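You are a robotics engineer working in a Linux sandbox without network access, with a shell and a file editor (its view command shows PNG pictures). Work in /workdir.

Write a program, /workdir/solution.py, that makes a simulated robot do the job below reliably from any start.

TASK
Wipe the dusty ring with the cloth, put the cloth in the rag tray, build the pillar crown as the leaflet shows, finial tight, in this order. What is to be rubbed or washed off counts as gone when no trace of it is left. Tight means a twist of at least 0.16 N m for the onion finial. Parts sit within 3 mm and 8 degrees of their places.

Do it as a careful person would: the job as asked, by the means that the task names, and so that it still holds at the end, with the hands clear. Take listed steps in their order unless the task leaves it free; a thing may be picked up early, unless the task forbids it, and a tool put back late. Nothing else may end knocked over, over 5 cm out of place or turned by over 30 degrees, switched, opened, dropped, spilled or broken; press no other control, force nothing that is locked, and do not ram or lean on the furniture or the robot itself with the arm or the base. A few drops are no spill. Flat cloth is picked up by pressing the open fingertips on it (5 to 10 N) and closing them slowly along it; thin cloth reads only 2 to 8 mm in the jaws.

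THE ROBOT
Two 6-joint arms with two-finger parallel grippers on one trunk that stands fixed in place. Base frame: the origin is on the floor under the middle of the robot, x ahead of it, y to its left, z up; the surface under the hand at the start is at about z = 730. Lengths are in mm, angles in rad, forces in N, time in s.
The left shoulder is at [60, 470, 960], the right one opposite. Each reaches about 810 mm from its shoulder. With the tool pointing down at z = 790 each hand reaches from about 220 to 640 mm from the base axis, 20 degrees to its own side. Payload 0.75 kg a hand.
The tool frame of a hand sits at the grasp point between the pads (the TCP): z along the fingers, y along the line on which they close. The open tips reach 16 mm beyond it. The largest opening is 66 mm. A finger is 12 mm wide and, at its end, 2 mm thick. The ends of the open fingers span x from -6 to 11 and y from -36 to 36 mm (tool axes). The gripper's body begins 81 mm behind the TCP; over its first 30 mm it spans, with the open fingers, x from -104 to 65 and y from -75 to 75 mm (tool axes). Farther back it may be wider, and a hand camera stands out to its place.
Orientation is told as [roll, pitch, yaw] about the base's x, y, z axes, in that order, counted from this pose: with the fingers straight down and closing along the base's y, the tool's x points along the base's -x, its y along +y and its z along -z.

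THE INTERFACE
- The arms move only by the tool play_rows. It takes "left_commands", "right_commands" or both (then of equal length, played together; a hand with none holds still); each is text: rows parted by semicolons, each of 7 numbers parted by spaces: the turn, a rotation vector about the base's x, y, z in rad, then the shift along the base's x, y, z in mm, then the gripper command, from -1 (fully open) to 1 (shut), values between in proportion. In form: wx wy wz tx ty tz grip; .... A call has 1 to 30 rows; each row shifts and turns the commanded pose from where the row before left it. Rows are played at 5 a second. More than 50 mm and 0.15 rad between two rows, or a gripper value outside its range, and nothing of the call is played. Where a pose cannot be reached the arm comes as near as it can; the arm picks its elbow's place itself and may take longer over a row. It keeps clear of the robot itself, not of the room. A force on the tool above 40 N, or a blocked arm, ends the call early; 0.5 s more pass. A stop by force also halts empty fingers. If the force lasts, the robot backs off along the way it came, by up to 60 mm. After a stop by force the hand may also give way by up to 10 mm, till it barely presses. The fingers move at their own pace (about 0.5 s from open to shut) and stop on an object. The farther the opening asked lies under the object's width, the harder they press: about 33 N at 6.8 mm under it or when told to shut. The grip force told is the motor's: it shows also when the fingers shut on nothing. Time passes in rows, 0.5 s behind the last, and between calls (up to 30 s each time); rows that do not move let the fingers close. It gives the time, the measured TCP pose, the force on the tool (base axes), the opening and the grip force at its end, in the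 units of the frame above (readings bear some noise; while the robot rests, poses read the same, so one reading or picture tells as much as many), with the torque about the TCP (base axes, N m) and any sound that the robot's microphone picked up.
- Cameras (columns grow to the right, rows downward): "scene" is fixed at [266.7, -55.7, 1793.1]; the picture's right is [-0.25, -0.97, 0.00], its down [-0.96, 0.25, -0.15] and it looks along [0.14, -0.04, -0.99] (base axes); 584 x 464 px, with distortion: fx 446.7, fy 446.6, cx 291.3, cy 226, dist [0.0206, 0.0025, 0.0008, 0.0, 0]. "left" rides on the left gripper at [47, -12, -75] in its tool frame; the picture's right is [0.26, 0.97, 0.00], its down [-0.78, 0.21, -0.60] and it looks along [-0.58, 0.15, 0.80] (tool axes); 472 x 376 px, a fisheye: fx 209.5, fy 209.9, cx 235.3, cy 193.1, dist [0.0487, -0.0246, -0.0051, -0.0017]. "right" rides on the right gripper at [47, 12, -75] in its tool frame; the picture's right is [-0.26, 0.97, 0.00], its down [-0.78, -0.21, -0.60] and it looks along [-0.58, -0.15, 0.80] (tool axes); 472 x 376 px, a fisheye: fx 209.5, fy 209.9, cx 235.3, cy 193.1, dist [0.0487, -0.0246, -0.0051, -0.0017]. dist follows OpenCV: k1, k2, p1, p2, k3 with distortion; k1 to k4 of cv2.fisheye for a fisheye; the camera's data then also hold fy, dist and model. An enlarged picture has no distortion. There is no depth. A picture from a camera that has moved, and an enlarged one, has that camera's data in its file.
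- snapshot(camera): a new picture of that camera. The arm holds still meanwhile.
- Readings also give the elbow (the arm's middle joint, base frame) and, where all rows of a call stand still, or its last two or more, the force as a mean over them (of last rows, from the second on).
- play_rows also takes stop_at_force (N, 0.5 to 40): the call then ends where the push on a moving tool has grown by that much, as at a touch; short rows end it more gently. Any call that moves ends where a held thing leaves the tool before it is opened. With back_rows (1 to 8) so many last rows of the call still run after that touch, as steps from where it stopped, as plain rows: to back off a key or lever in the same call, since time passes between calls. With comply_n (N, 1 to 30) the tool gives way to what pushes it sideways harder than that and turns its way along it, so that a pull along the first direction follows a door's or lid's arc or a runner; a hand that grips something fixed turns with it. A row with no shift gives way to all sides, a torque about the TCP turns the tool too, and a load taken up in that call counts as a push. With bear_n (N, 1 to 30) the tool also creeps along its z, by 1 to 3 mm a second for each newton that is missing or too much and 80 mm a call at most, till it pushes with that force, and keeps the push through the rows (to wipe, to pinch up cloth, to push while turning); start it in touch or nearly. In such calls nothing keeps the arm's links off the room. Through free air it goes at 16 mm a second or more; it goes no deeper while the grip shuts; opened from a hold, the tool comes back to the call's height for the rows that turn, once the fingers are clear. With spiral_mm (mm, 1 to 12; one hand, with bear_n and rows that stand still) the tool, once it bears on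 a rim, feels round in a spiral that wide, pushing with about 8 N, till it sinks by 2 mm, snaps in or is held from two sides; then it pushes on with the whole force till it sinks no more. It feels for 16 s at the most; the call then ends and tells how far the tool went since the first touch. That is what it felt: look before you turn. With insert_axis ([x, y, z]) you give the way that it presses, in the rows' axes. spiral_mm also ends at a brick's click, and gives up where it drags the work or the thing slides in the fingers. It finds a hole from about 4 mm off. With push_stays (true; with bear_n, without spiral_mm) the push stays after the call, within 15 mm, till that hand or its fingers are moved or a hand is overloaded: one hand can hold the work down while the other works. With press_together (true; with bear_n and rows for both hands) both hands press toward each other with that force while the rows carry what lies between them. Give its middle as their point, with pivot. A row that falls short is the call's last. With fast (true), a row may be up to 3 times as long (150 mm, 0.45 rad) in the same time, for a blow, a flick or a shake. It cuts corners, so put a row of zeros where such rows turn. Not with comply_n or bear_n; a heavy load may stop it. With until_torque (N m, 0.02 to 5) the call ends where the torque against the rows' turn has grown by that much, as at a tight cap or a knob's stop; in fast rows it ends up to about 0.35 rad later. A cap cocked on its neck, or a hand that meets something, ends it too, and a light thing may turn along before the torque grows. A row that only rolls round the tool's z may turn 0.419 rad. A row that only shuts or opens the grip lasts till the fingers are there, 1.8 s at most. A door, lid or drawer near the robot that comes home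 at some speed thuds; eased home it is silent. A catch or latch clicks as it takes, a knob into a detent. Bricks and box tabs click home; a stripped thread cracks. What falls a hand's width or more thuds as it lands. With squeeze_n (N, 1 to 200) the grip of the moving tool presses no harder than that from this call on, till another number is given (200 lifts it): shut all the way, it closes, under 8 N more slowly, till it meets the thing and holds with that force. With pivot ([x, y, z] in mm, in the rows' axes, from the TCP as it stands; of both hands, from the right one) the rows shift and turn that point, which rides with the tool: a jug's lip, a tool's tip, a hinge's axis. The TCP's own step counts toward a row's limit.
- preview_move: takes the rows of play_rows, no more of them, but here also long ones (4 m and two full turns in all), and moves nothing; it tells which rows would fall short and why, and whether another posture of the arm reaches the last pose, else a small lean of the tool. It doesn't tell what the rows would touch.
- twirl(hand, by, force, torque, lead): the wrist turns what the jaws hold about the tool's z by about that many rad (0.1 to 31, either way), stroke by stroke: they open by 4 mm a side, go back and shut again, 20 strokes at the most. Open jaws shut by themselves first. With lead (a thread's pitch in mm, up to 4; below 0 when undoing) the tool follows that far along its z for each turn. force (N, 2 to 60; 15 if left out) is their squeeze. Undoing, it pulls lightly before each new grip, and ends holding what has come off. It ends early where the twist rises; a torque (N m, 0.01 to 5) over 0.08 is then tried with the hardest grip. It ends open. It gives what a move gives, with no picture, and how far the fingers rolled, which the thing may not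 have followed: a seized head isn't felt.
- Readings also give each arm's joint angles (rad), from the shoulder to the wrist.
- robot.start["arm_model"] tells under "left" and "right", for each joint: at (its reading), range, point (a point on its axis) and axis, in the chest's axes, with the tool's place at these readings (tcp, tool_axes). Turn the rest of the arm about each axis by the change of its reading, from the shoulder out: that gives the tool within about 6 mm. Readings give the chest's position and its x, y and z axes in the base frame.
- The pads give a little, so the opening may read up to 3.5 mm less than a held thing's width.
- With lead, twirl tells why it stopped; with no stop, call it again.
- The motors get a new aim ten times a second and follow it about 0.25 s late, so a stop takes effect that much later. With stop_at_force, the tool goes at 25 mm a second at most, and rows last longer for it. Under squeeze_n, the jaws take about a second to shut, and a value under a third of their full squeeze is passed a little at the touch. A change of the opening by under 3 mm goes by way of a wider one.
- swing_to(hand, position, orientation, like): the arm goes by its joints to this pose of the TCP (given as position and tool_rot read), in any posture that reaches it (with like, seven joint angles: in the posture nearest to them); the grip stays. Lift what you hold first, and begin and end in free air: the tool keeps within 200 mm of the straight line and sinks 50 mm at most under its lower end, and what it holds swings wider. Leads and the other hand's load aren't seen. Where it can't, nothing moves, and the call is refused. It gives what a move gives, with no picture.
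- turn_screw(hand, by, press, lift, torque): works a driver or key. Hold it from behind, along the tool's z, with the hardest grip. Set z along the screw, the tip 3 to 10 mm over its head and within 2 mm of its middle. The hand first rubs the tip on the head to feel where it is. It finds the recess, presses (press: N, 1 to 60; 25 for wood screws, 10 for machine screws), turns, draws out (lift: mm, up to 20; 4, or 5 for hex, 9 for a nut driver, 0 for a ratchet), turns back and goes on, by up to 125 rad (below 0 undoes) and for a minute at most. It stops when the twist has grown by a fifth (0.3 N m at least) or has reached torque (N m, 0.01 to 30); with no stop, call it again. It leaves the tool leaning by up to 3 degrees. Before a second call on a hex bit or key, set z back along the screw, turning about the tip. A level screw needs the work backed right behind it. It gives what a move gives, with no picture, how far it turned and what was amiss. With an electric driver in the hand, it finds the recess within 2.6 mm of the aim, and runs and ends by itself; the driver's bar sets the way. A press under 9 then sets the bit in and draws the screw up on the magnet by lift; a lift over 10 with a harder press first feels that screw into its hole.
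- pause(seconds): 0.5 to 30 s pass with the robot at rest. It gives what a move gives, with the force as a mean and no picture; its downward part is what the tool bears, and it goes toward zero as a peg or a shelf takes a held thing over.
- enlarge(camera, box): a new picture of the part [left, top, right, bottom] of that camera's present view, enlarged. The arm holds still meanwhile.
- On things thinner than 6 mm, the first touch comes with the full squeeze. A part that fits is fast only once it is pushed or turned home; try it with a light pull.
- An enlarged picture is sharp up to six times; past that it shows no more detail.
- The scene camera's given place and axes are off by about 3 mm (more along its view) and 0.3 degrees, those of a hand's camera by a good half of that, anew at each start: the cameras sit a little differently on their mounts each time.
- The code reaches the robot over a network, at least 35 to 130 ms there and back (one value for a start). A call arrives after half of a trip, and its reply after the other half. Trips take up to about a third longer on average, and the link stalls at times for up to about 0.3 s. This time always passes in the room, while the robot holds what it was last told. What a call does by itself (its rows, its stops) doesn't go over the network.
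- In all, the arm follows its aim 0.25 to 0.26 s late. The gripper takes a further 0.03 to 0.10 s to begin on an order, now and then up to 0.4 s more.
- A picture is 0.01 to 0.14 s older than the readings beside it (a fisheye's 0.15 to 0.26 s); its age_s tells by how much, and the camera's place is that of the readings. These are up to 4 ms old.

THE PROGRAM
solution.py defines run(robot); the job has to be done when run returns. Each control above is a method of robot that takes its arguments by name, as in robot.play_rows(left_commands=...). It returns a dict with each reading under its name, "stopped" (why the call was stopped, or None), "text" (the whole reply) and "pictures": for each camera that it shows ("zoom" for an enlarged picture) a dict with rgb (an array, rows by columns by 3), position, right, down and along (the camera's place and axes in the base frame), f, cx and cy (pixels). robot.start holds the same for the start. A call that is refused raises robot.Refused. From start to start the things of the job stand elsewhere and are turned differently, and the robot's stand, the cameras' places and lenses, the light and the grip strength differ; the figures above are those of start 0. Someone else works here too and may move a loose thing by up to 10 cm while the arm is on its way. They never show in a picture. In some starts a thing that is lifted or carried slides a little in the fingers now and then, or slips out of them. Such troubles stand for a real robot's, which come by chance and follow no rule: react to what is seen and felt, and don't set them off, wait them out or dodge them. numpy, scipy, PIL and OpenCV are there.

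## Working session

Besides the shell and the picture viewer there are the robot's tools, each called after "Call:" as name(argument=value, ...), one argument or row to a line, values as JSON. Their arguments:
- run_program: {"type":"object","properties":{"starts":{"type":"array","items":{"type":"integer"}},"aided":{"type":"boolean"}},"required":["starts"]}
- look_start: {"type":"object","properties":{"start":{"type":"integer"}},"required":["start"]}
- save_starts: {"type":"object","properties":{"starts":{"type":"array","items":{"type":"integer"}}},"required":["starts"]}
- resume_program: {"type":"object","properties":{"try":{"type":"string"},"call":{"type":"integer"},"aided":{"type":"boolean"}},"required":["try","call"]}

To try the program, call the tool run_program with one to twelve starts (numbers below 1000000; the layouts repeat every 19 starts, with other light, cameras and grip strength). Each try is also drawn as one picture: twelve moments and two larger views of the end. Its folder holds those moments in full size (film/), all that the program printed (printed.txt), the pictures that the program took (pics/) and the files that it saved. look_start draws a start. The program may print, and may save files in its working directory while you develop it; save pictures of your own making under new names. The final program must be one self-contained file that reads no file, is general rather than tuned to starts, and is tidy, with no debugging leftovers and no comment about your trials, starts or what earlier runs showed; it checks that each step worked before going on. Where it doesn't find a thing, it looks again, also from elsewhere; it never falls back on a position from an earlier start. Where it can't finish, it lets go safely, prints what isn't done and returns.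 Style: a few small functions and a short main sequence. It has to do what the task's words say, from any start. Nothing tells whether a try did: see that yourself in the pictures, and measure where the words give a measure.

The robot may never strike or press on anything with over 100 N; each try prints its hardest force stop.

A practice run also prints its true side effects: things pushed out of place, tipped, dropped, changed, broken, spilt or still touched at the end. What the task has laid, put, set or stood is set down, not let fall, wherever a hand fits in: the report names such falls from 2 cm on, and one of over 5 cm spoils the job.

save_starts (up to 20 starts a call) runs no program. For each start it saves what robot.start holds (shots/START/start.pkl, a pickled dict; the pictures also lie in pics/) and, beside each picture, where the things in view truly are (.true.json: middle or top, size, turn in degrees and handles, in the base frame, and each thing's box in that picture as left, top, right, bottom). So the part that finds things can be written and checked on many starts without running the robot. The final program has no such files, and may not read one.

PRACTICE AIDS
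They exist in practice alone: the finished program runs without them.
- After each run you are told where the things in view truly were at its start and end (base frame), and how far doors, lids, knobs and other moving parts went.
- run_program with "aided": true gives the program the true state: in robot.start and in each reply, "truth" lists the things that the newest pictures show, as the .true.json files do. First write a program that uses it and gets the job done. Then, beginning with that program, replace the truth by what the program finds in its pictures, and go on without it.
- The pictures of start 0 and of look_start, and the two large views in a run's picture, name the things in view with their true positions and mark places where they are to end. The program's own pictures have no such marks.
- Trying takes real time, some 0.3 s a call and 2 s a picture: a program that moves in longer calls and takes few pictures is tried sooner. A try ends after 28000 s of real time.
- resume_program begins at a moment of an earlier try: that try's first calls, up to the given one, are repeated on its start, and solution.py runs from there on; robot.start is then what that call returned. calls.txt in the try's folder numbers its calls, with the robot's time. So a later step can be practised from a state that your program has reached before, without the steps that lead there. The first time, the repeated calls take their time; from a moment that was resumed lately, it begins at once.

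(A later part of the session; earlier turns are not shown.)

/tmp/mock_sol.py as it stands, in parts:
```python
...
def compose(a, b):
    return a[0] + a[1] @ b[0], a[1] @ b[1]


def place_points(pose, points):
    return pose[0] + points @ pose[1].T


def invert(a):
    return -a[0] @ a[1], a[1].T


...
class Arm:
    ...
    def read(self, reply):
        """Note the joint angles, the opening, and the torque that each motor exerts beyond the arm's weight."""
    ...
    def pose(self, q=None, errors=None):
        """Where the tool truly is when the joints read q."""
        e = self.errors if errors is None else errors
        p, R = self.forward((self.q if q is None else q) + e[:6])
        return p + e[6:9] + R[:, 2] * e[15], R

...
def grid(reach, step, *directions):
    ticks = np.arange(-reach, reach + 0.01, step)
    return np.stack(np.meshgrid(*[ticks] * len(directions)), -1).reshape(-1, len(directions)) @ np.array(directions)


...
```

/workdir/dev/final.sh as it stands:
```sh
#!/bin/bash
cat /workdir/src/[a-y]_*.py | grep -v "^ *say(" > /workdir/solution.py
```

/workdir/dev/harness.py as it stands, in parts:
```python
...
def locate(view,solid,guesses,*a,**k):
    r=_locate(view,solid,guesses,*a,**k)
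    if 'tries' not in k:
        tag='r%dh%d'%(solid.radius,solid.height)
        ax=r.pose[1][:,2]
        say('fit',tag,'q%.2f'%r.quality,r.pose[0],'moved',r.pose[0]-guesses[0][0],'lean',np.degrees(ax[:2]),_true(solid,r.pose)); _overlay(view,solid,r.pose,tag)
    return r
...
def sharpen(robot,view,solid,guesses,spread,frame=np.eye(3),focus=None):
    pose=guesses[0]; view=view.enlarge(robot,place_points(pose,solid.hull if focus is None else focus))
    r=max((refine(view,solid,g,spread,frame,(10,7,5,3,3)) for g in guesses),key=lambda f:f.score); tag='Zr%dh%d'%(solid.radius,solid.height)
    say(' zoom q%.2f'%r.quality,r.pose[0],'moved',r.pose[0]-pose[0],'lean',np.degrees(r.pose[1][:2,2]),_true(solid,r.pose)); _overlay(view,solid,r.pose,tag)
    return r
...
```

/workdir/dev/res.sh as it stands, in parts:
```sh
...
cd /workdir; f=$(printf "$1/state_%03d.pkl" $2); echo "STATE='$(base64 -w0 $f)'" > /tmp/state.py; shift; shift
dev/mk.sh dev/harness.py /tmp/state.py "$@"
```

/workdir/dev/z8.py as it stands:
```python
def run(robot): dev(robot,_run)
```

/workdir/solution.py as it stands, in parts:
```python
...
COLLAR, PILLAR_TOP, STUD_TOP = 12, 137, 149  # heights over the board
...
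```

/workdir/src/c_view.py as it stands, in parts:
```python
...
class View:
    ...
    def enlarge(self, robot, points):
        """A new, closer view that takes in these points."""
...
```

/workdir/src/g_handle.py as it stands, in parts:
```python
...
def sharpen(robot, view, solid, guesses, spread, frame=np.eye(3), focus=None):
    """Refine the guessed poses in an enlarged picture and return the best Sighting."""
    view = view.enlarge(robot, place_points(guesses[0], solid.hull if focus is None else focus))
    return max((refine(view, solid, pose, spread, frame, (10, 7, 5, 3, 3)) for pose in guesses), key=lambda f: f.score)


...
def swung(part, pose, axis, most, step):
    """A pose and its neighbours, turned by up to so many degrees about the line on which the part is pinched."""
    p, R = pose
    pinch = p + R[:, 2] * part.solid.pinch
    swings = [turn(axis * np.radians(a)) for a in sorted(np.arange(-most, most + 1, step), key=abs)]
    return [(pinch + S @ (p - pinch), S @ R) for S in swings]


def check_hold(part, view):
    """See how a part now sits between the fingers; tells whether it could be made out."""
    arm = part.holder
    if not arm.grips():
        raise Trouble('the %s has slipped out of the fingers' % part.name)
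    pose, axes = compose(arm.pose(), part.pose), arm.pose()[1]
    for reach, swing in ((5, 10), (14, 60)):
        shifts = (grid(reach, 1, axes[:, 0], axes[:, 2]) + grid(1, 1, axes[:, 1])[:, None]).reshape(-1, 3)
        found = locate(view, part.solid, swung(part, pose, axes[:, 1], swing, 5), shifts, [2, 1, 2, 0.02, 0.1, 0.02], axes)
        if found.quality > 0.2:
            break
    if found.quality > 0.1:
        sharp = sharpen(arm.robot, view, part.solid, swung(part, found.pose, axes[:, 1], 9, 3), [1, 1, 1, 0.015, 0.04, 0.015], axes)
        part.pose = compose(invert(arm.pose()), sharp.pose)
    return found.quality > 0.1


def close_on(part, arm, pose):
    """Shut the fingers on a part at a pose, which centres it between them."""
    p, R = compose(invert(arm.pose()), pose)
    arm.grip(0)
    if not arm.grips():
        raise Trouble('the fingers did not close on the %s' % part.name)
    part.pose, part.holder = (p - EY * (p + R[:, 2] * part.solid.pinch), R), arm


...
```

Call:
run_program(
  starts=[460,461,462,463,464,465,466,467,468,469,470,471],
)

```text
start 460: the program ran to its end; ended at 935 s after 390 calls; force stops 0; side effects: none; picture: runs/052_start460/film.png
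truly, at the start (base frame, mm): cloth middle [502.0, -311.0, 741.0]; dusty ring middle [431.0, 264.0, 754.0], turned -17.0 degrees; rag tray top [333.0, -80.0, 746.0], turned -90.0 degrees; pillar plate middle [503.0, 80.0, 816.0], turned -90.0 degrees; brass band middle [400.0, 136.0, 750.0], turned 57.0 degrees; ribbed globe middle [327.0, 145.0, 764.0], turned -154.0 degrees; brass band middle [561.0, 302.0, 750.0], turned 165.0 degrees; bright ring middle [347.0, 318.0, 754.0], turned -165.0 degrees; onion finial middle [563.0, -113.0, 775.0], turned -12.0 degrees; rag tray middle [333.0, -80.0, 754.0], turned -90.0 degrees; green job board middle [413.0, 110.0, 736.0], turned -90.0 degrees
truly, at the end (base frame, mm): cloth middle [338.0, -79.0, 762.0]; dusty ring middle [430.0, 116.0, 766.0], turned 98.0 degrees; rag tray top [333.0, -80.0, 746.0], turned -90.0 degrees; pillar plate middle [430.0, 116.0, 816.0], turned -112.0 degrees; brass band middle [430.0, 116.0, 786.0], turned 172.0 degrees; ribbed globe middle [430.0, 117.0, 816.0], turned 122.0 degrees; brass band middle [430.0, 117.0, 846.0], turned 80.0 degrees; bright ring middle [430.0, 117.0, 866.0], turned 143.0 degrees; onion finial middle [430.0, 116.0, 912.0], turned -39.0 degrees

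start 461: the program ran to its end; ended at 887 s after 387 calls; force stops 0; side effects: none; picture: runs/052_start461/film.png
truly, at the start (base frame, mm): cloth middle [552.0, -311.0, 741.0]; dusty ring middle [558.0, 65.0, 754.0], turned -15.0 degrees; rag tray top [451.0, -90.0, 746.0], turned -81.0 degrees; pillar plate middle [574.0, 216.0, 816.0], turned -95.0 degrees; brass band middle [303.0, 80.0, 750.0], turned -56.0 degrees; ribbed globe middle [404.0, 175.0, 764.0], turned -178.0 degrees; brass band middle [545.0, 338.0, 750.0], turned 72.0 degrees; bright ring middle [332.0, 272.0, 754.0], turned 61.0 degrees; onion finial middle [608.0, -55.0, 775.0], turned -97.0 degrees; green job board middle [457.0, 84.0, 736.0], turned -90.0 degrees; rag tray middle [451.0, -90.0, 754.0], turned -81.0 degrees
truly, at the end (base frame, mm): cloth middle [460.0, -93.0, 764.0]; dusty ring middle [505.0, 224.0, 766.0], turned 17.0 degrees; rag tray top [451.0, -90.0, 746.0], turned -81.0 degrees; pillar plate middle [505.0, 224.0, 816.0], turned -103.0 degrees; brass band middle [505.0, 224.0, 786.0], turned 125.0 degrees; ribbed globe middle [505.0, 224.0, 816.0], turned 144.0 degrees; brass band middle [505.0, 224.0, 846.0], turned 175.0 degrees; bright ring middle [505.0, 223.0, 866.0], turned 151.0 degrees; onion finial middle [505.0, 224.0, 912.0], turned -92.0 degrees

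start 462: the program ran to its end; ended at 912 s after 392 calls; force stops 0; side effects: none; picture: runs/052_start462/film.png
truly, at the start (base frame, mm): cloth middle [552.0, -311.0, 741.0]; dusty ring middle [462.0, 187.0, 754.0], turned -167.0 degrees; rag tray top [376.0, -89.0, 746.0], turned -90.0 degrees; pillar plate middle [570.0, 52.0, 816.0], turned -36.0 degrees; brass band middle [323.0, 294.0, 750.0], turned -84.0 degrees; ribbed globe middle [611.0, 271.0, 764.0], turned 51.0 degrees; brass band middle [559.0, 190.0, 750.0], turned -160.0 degrees; bright ring middle [371.0, 48.0, 754.0], turned 78.0 degrees; onion finial middle [588.0, -121.0, 775.0], turned -70.0 degrees; rag tray middle [376.0, -89.0, 754.0], turned -90.0 degrees; green job board middle [457.0, 101.0, 736.0], turned -90.0 degrees; leaflet middle [782.0, 65.0, 863.0], turned -90.0 degrees
truly, at the end (base frame, mm): cloth middle [383.0, -85.0, 764.0]; dusty ring middle [467.0, 146.0, 766.0], turned 116.0 degrees; rag tray top [377.0, -89.0, 746.0], turned -90.0 degrees; pillar plate middle [467.0, 147.0, 816.0], turned -54.0 degrees; brass band middle [467.0, 147.0, 846.0], turned 150.0 degrees; ribbed globe middle [467.0, 147.0, 816.0], turned -56.0 degrees; brass band middle [467.0, 146.0, 786.0], turned 154.0 degrees; bright ring middle [467.0, 147.0, 866.0], turned -116.0 degrees; onion finial middle [467.0, 147.0, 912.0], turned -110.0 degrees

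start 463: the program ran to its end; ended at 1221 s after 483 calls; force stops 0; side effects: none; picture: runs/052_start463/film.png
truly, at the start (base frame, mm): cloth middle [552.0, -411.0, 741.0]; dusty ring middle [436.0, 12.0, 754.0], turned 29.0 degrees; rag tray top [383.0, -180.0, 746.0], turned -90.0 degrees; pillar plate middle [554.0, -110.0, 816.0], turned -98.0 degrees; brass band middle [348.0, 161.0, 750.0], turned 152.0 degrees; ribbed globe middle [611.0, 95.0, 764.0], turned -55.0 degrees; brass band middle [457.0, 119.0, 750.0], turned 143.0 degrees; bright ring middle [546.0, 224.0, 754.0], turned -122.0 degrees; onion finial middle [349.0, -46.0, 775.0], turned 5.0 degrees; green job board middle [463.0, 10.0, 736.0], turned -90.0 degrees; rag tray middle [383.0, -180.0, 754.0], turned -90.0 degrees
truly, at the end (base frame, mm): cloth middle [385.0, -176.0, 763.0]; dusty ring middle [471.0, 174.0, 766.0], turned 61.0 degrees; rag tray top [383.0, -180.0, 746.0], turned -90.0 degrees; pillar plate middle [471.0, 174.0, 816.0], turned -118.0 degrees; brass band middle [471.0, 174.0, 786.0], turned -11.0 degrees; ribbed globe middle [471.0, 175.0, 816.0], turned -54.0 degrees; brass band middle [471.0, 175.0, 846.0], turned 102.0 degrees; bright ring middle [471.0, 175.0, 866.0], turned 63.0 degrees; onion finial middle [471.0, 174.0, 912.0], turned -45.0 degrees

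start 464: the program ran to its end; ended at 987 s after 394 calls; force stops 0; side effects: none; picture: runs/052_start464/film.png
truly, at the start (base frame, mm): cloth middle [552.0, -261.0, 741.0]; dusty ring middle [368.0, 187.0, 754.0], turned 60.0 degrees; rag tray top [365.0, 45.0, 746.0], turned 88.0 degrees; pillar plate middle [554.0, 134.0, 816.0], turned -143.0 degrees; brass band middle [574.0, 276.0, 750.0], turned -102.0 degrees; ribbed globe middle [330.0, 283.0, 764.0], turned 112.0 degrees; brass band middle [394.0, 363.0, 750.0], turned 112.0 degrees; bright ring middle [529.0, 389.0, 754.0], turned -159.0 degrees; onion finial middle [512.0, -89.0, 775.0], turned 0.0 degrees; rag tray middle [365.0, 45.0, 754.0], turned 88.0 degrees; green job board middle [455.0, 155.0, 736.0], turned -90.0 degrees
truly, at the end (base frame, mm): cloth middle [364.0, 51.0, 760.0]; dusty ring middle [502.0, 210.0, 766.0], turned 133.0 degrees; rag tray top [365.0, 45.0, 746.0], turned 88.0 degrees; pillar plate middle [502.0, 211.0, 816.0], turned -151.0 degrees; ribbed globe middle [502.0, 211.0, 816.0], turned 23.0 degrees; bright ring middle [502.0, 210.0, 866.0], turned 10.0 degrees; onion finial middle [502.0, 211.0, 912.0], turned 65.0 degrees

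start 465: the program ran to its end; ended at 1141 s after 439 calls; force stops 0; side effects: none; picture: runs/052_start465/film.png
truly, at the start (base frame, mm): cloth middle [552.0, -411.0, 741.0]; dusty ring middle [363.0, 237.0, 754.0], turned 70.0 degrees; rag tray top [366.0, -118.0, 746.0], turned -180.0 degrees; pillar plate middle [569.0, -79.0, 816.0], turned -114.0 degrees; brass band middle [642.0, 217.0, 750.0], turned -159.0 degrees; ribbed globe middle [488.0, 274.0, 764.0], turned -179.0 degrees; brass band middle [532.0, 65.0, 750.0], turned 177.0 degrees; bright ring middle [378.0, 107.0, 754.0], turned -24.0 degrees; onion finial middle [520.0, -221.0, 775.0], turned 159.0 degrees; rag tray middle [366.0, -118.0, 754.0], turned -180.0 degrees; green job board middle [457.0, 16.0, 736.0], turned -91.0 degrees
truly, at the end (base frame, mm): cloth middle [366.0, -113.0, 766.0]; dusty ring middle [422.0, 99.0, 766.0], turned -10.0 degrees; rag tray top [366.0, -118.0, 746.0], turned -180.0 degrees; pillar plate middle [421.0, 99.0, 816.0], turned -125.0 degrees; brass band middle [421.0, 99.0, 786.0], turned 109.0 degrees; ribbed globe middle [421.0, 100.0, 816.0], turned 74.0 degrees; brass band middle [421.0, 99.0, 846.0], turned -127.0 degrees; bright ring middle [421.0, 100.0, 866.0], turned -65.0 degrees; onion finial middle [421.0, 99.0, 912.0], turned -160.0 degrees

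start 466: the program ran to its end; ended at 1055 s after 419 calls; force stops 0; side effects: none; picture: runs/052_start466/film.png
truly, at the start (base frame, mm): cloth middle [502.0, -411.0, 741.0]; dusty ring middle [285.0, 28.0, 754.0], turned -132.0 degrees; rag tray top [333.0, -180.0, 746.0], turned -90.0 degrees; pillar plate middle [546.0, -89.0, 816.0], turned 102.0 degrees; brass band middle [571.0, 100.0, 750.0], turned 55.0 degrees; ribbed globe middle [381.0, -12.0, 764.0], turned -132.0 degrees; brass band middle [430.0, 282.0, 750.0], turned 115.0 degrees; bright ring middle [384.0, 177.0, 754.0], turned -91.0 degrees; onion finial middle [539.0, -227.0, 775.0], turned -54.0 degrees; rag tray middle [333.0, -180.0, 754.0], turned -90.0 degrees; green job board middle [413.0, 10.0, 736.0], turned -90.0 degrees
truly, at the end (base frame, mm): cloth middle [331.0, -172.0, 766.0]; dusty ring middle [405.0, 93.0, 766.0], turned -106.0 degrees; rag tray top [333.0, -180.0, 746.0], turned -90.0 degrees; pillar plate middle [405.0, 94.0, 816.0], turned 76.0 degrees; brass band middle [405.0, 93.0, 786.0], turned 19.0 degrees; ribbed globe middle [405.0, 94.0, 816.0], turned -176.0 degrees; brass band middle [405.0, 94.0, 846.0], turned -158.0 degrees; bright ring middle [405.0, 94.0, 866.0], turned 27.0 degrees; onion finial middle [405.0, 94.0, 912.0], turned -11.0 degrees

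start 467: the program ran to its end; ended at 1024 s after 437 calls; force stops 0; side effects: none; picture: runs/052_start467/film.png
truly, at the start (base frame, mm): cloth middle [552.0, -411.0, 741.0]; dusty ring middle [384.0, -21.0, 754.0], turned -133.0 degrees; rag tray top [376.0, -164.0, 746.0], turned -91.0 degrees; pillar plate middle [558.0, -24.0, 816.0], turned -148.0 degrees; brass band middle [337.0, 74.0, 750.0], turned -104.0 degrees; ribbed globe middle [576.0, 222.0, 764.0], turned -166.0 degrees; brass band middle [449.0, 279.0, 750.0], turned 101.0 degrees; bright ring middle [453.0, 111.0, 754.0], turned -78.0 degrees; onion finial middle [621.0, -220.0, 775.0], turned 100.0 degrees; green job board middle [460.0, 25.0, 736.0], turned -91.0 degrees; rag tray middle [376.0, -164.0, 754.0], turned -91.0 degrees
truly, at the end (base frame, mm): cloth middle [379.0, -158.0, 764.0]; dusty ring middle [383.0, 80.0, 766.0], turned -158.0 degrees; rag tray top [376.0, -164.0, 746.0], turned -91.0 degrees; pillar plate middle [382.0, 81.0, 816.0], turned -173.0 degrees; brass band middle [383.0, 80.0, 786.0], turned 121.0 degrees; ribbed globe middle [382.0, 81.0, 816.0], turned 64.0 degrees; brass band middle [382.0, 82.0, 846.0], turned -91.0 degrees; bright ring middle [382.0, 81.0, 866.0], turned -144.0 degrees; onion finial middle [382.0, 81.0, 912.0], turned 159.0 degrees

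start 468: the program ran to its end; ended at 946 s after 406 calls; force stops 0; side effects: none; picture: runs/052_start468/film.png
truly, at the start (base frame, mm): cloth middle [552.0, -411.0, 741.0]; dusty ring middle [422.0, 60.0, 754.0], turned -108.0 degrees; rag tray top [439.0, -176.0, 746.0], turned -90.0 degrees; pillar plate middle [571.0, 65.0, 816.0], turned 62.0 degrees; brass band middle [317.0, 102.0, 750.0], turned -39.0 degrees; ribbed globe middle [324.0, 13.0, 764.0], turned 136.0 degrees; brass band middle [562.0, 246.0, 750.0], turned 57.0 degrees; bright ring middle [487.0, 204.0, 754.0], turned 13.0 degrees; onion finial middle [606.0, -174.0, 775.0], turned 38.0 degrees; rag tray middle [439.0, -176.0, 754.0], turned -90.0 degrees; green job board middle [465.0, 19.0, 736.0], turned -90.0 degrees
truly, at the end (base frame, mm): cloth middle [437.0, -169.0, 765.0]; dusty ring middle [451.0, 148.0, 766.0], turned -103.0 degrees; rag tray top [439.0, -176.0, 746.0], turned -90.0 degrees; pillar plate middle [451.0, 149.0, 816.0], turned 26.0 degrees; brass band middle [451.0, 149.0, 846.0], turned 26.0 degrees; ribbed globe middle [451.0, 149.0, 816.0], turned 146.0 degrees; bright ring middle [451.0, 149.0, 866.0], turned -113.0 degrees; onion finial middle [451.0, 149.0, 912.0], turned -25.0 degrees

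start 469: the program ran to its end; ended at 924 s after 388 calls; force stops 0; side effects: none; picture: runs/052_start469/film.png
truly, at the start (base frame, mm): cloth middle [552.0, -311.0, 741.0]; dusty ring middle [439.0, 101.0, 754.0], turned -68.0 degrees; rag tray top [390.0, -51.0, 746.0], turned 5.0 degrees; pillar plate middle [596.0, 143.0, 816.0], turned 88.0 degrees; brass band middle [466.0, 236.0, 750.0], turned 60.0 degrees; ribbed globe middle [627.0, 321.0, 764.0], turned -75.0 degrees; brass band middle [388.0, 343.0, 750.0], turned -2.0 degrees; bright ring middle [315.0, 256.0, 754.0], turned -137.0 degrees; onion finial middle [616.0, -111.0, 775.0], turned 71.0 degrees; rag tray middle [390.0, -51.0, 754.0], turned 5.0 degrees; green job board middle [461.0, 117.0, 736.0], turned -91.0 degrees
truly, at the end (base frame, mm): cloth middle [396.0, -51.0, 763.0]; dusty ring middle [475.0, 166.0, 766.0], turned 30.0 degrees; rag tray top [390.0, -51.0, 746.0], turned 5.0 degrees; pillar plate middle [474.0, 167.0, 816.0], turned 67.0 degrees; brass band middle [474.0, 167.0, 846.0], turned -30.0 degrees; ribbed globe middle [474.0, 167.0, 816.0], turned -135.0 degrees; brass band middle [475.0, 166.0, 786.0], turned 56.0 degrees; bright ring middle [474.0, 167.0, 866.0], turned -4.0 degrees; onion finial middle [474.0, 167.0, 912.0], turned 77.0 degrees

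start 470: the program ran to its end; ended at 873 s after 372 calls; force stops 0; side effects: none; picture: runs/052_start470/film.png
truly, at the start (base frame, mm): cloth middle [502.0, -261.0, 741.0]; dusty ring middle [470.0, 262.0, 754.0], turned 160.0 degrees; rag tray top [333.0, -30.0, 746.0], turned -90.0 degrees; pillar plate middle [473.0, 144.0, 816.0], turned 83.0 degrees; brass band middle [333.0, 110.0, 750.0], turned -20.0 degrees; ribbed globe middle [447.0, 425.0, 764.0], turned 32.0 degrees; brass band middle [342.0, 305.0, 750.0], turned -70.0 degrees; bright ring middle [549.0, 397.0, 754.0], turned 154.0 degrees; onion finial middle [592.0, 229.0, 775.0], turned -90.0 degrees; rag tray middle [333.0, -30.0, 754.0], turned -90.0 degrees; green job board middle [413.0, 160.0, 736.0], turned -90.0 degrees
truly, at the end (base frame, mm): cloth middle [342.0, -35.0, 761.0]; dusty ring middle [459.0, 154.0, 766.0], turned -72.0 degrees; rag tray top [333.0, -30.0, 746.0], turned -90.0 degrees; pillar plate middle [459.0, 154.0, 816.0], turned 71.0 degrees; ribbed globe middle [459.0, 155.0, 816.0], turned 29.0 degrees; bright ring middle [459.0, 155.0, 866.0], turned -74.0 degrees; onion finial middle [459.0, 154.0, 912.0], turned -163.0 degrees

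start 471: the program ran to its end; ended at 979 s after 417 calls; force stops 0; side effects: none; picture: runs/052_start471/film.png
truly, at the start (base frame, mm): cloth middle [552.0, -311.0, 741.0]; dusty ring middle [392.0, 95.0, 754.0], turned 81.0 degrees; rag tray top [383.0, -80.0, 746.0], turned -90.0 degrees; pillar plate middle [580.0, 73.0, 816.0], turned -154.0 degrees; brass band middle [300.0, 145.0, 750.0], turned 117.0 degrees; ribbed globe middle [576.0, 292.0, 764.0], turned -103.0 degrees; brass band middle [477.0, 200.0, 750.0], turned -23.0 degrees; bright ring middle [339.0, 273.0, 754.0], turned 116.0 degrees; onion finial middle [598.0, -187.0, 771.0], turned -48.0 degrees; rag tray middle [383.0, -80.0, 754.0], turned -90.0 degrees; green job board middle [463.0, 110.0, 736.0], turned -90.0 degrees; leaflet middle [775.0, 132.0, 863.0], turned -90.0 degrees
truly, at the end (base frame, mm): cloth middle [388.0, -89.0, 763.0]; dusty ring middle [441.0, 135.0, 766.0], turned 40.0 degrees; rag tray top [383.0, -80.0, 746.0], turned -90.0 degrees; pillar plate middle [441.0, 136.0, 816.0], turned -174.0 degrees; brass band middle [441.0, 136.0, 846.0], turned -113.0 degrees; ribbed globe middle [440.0, 136.0, 816.0], turned 130.0 degrees; brass band middle [441.0, 135.0, 786.0], turned -153.0 degrees; bright ring middle [441.0, 136.0, 866.0], turned 27.0 degrees; onion finial middle [441.0, 136.0, 912.0], turned -65.0 degrees
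```

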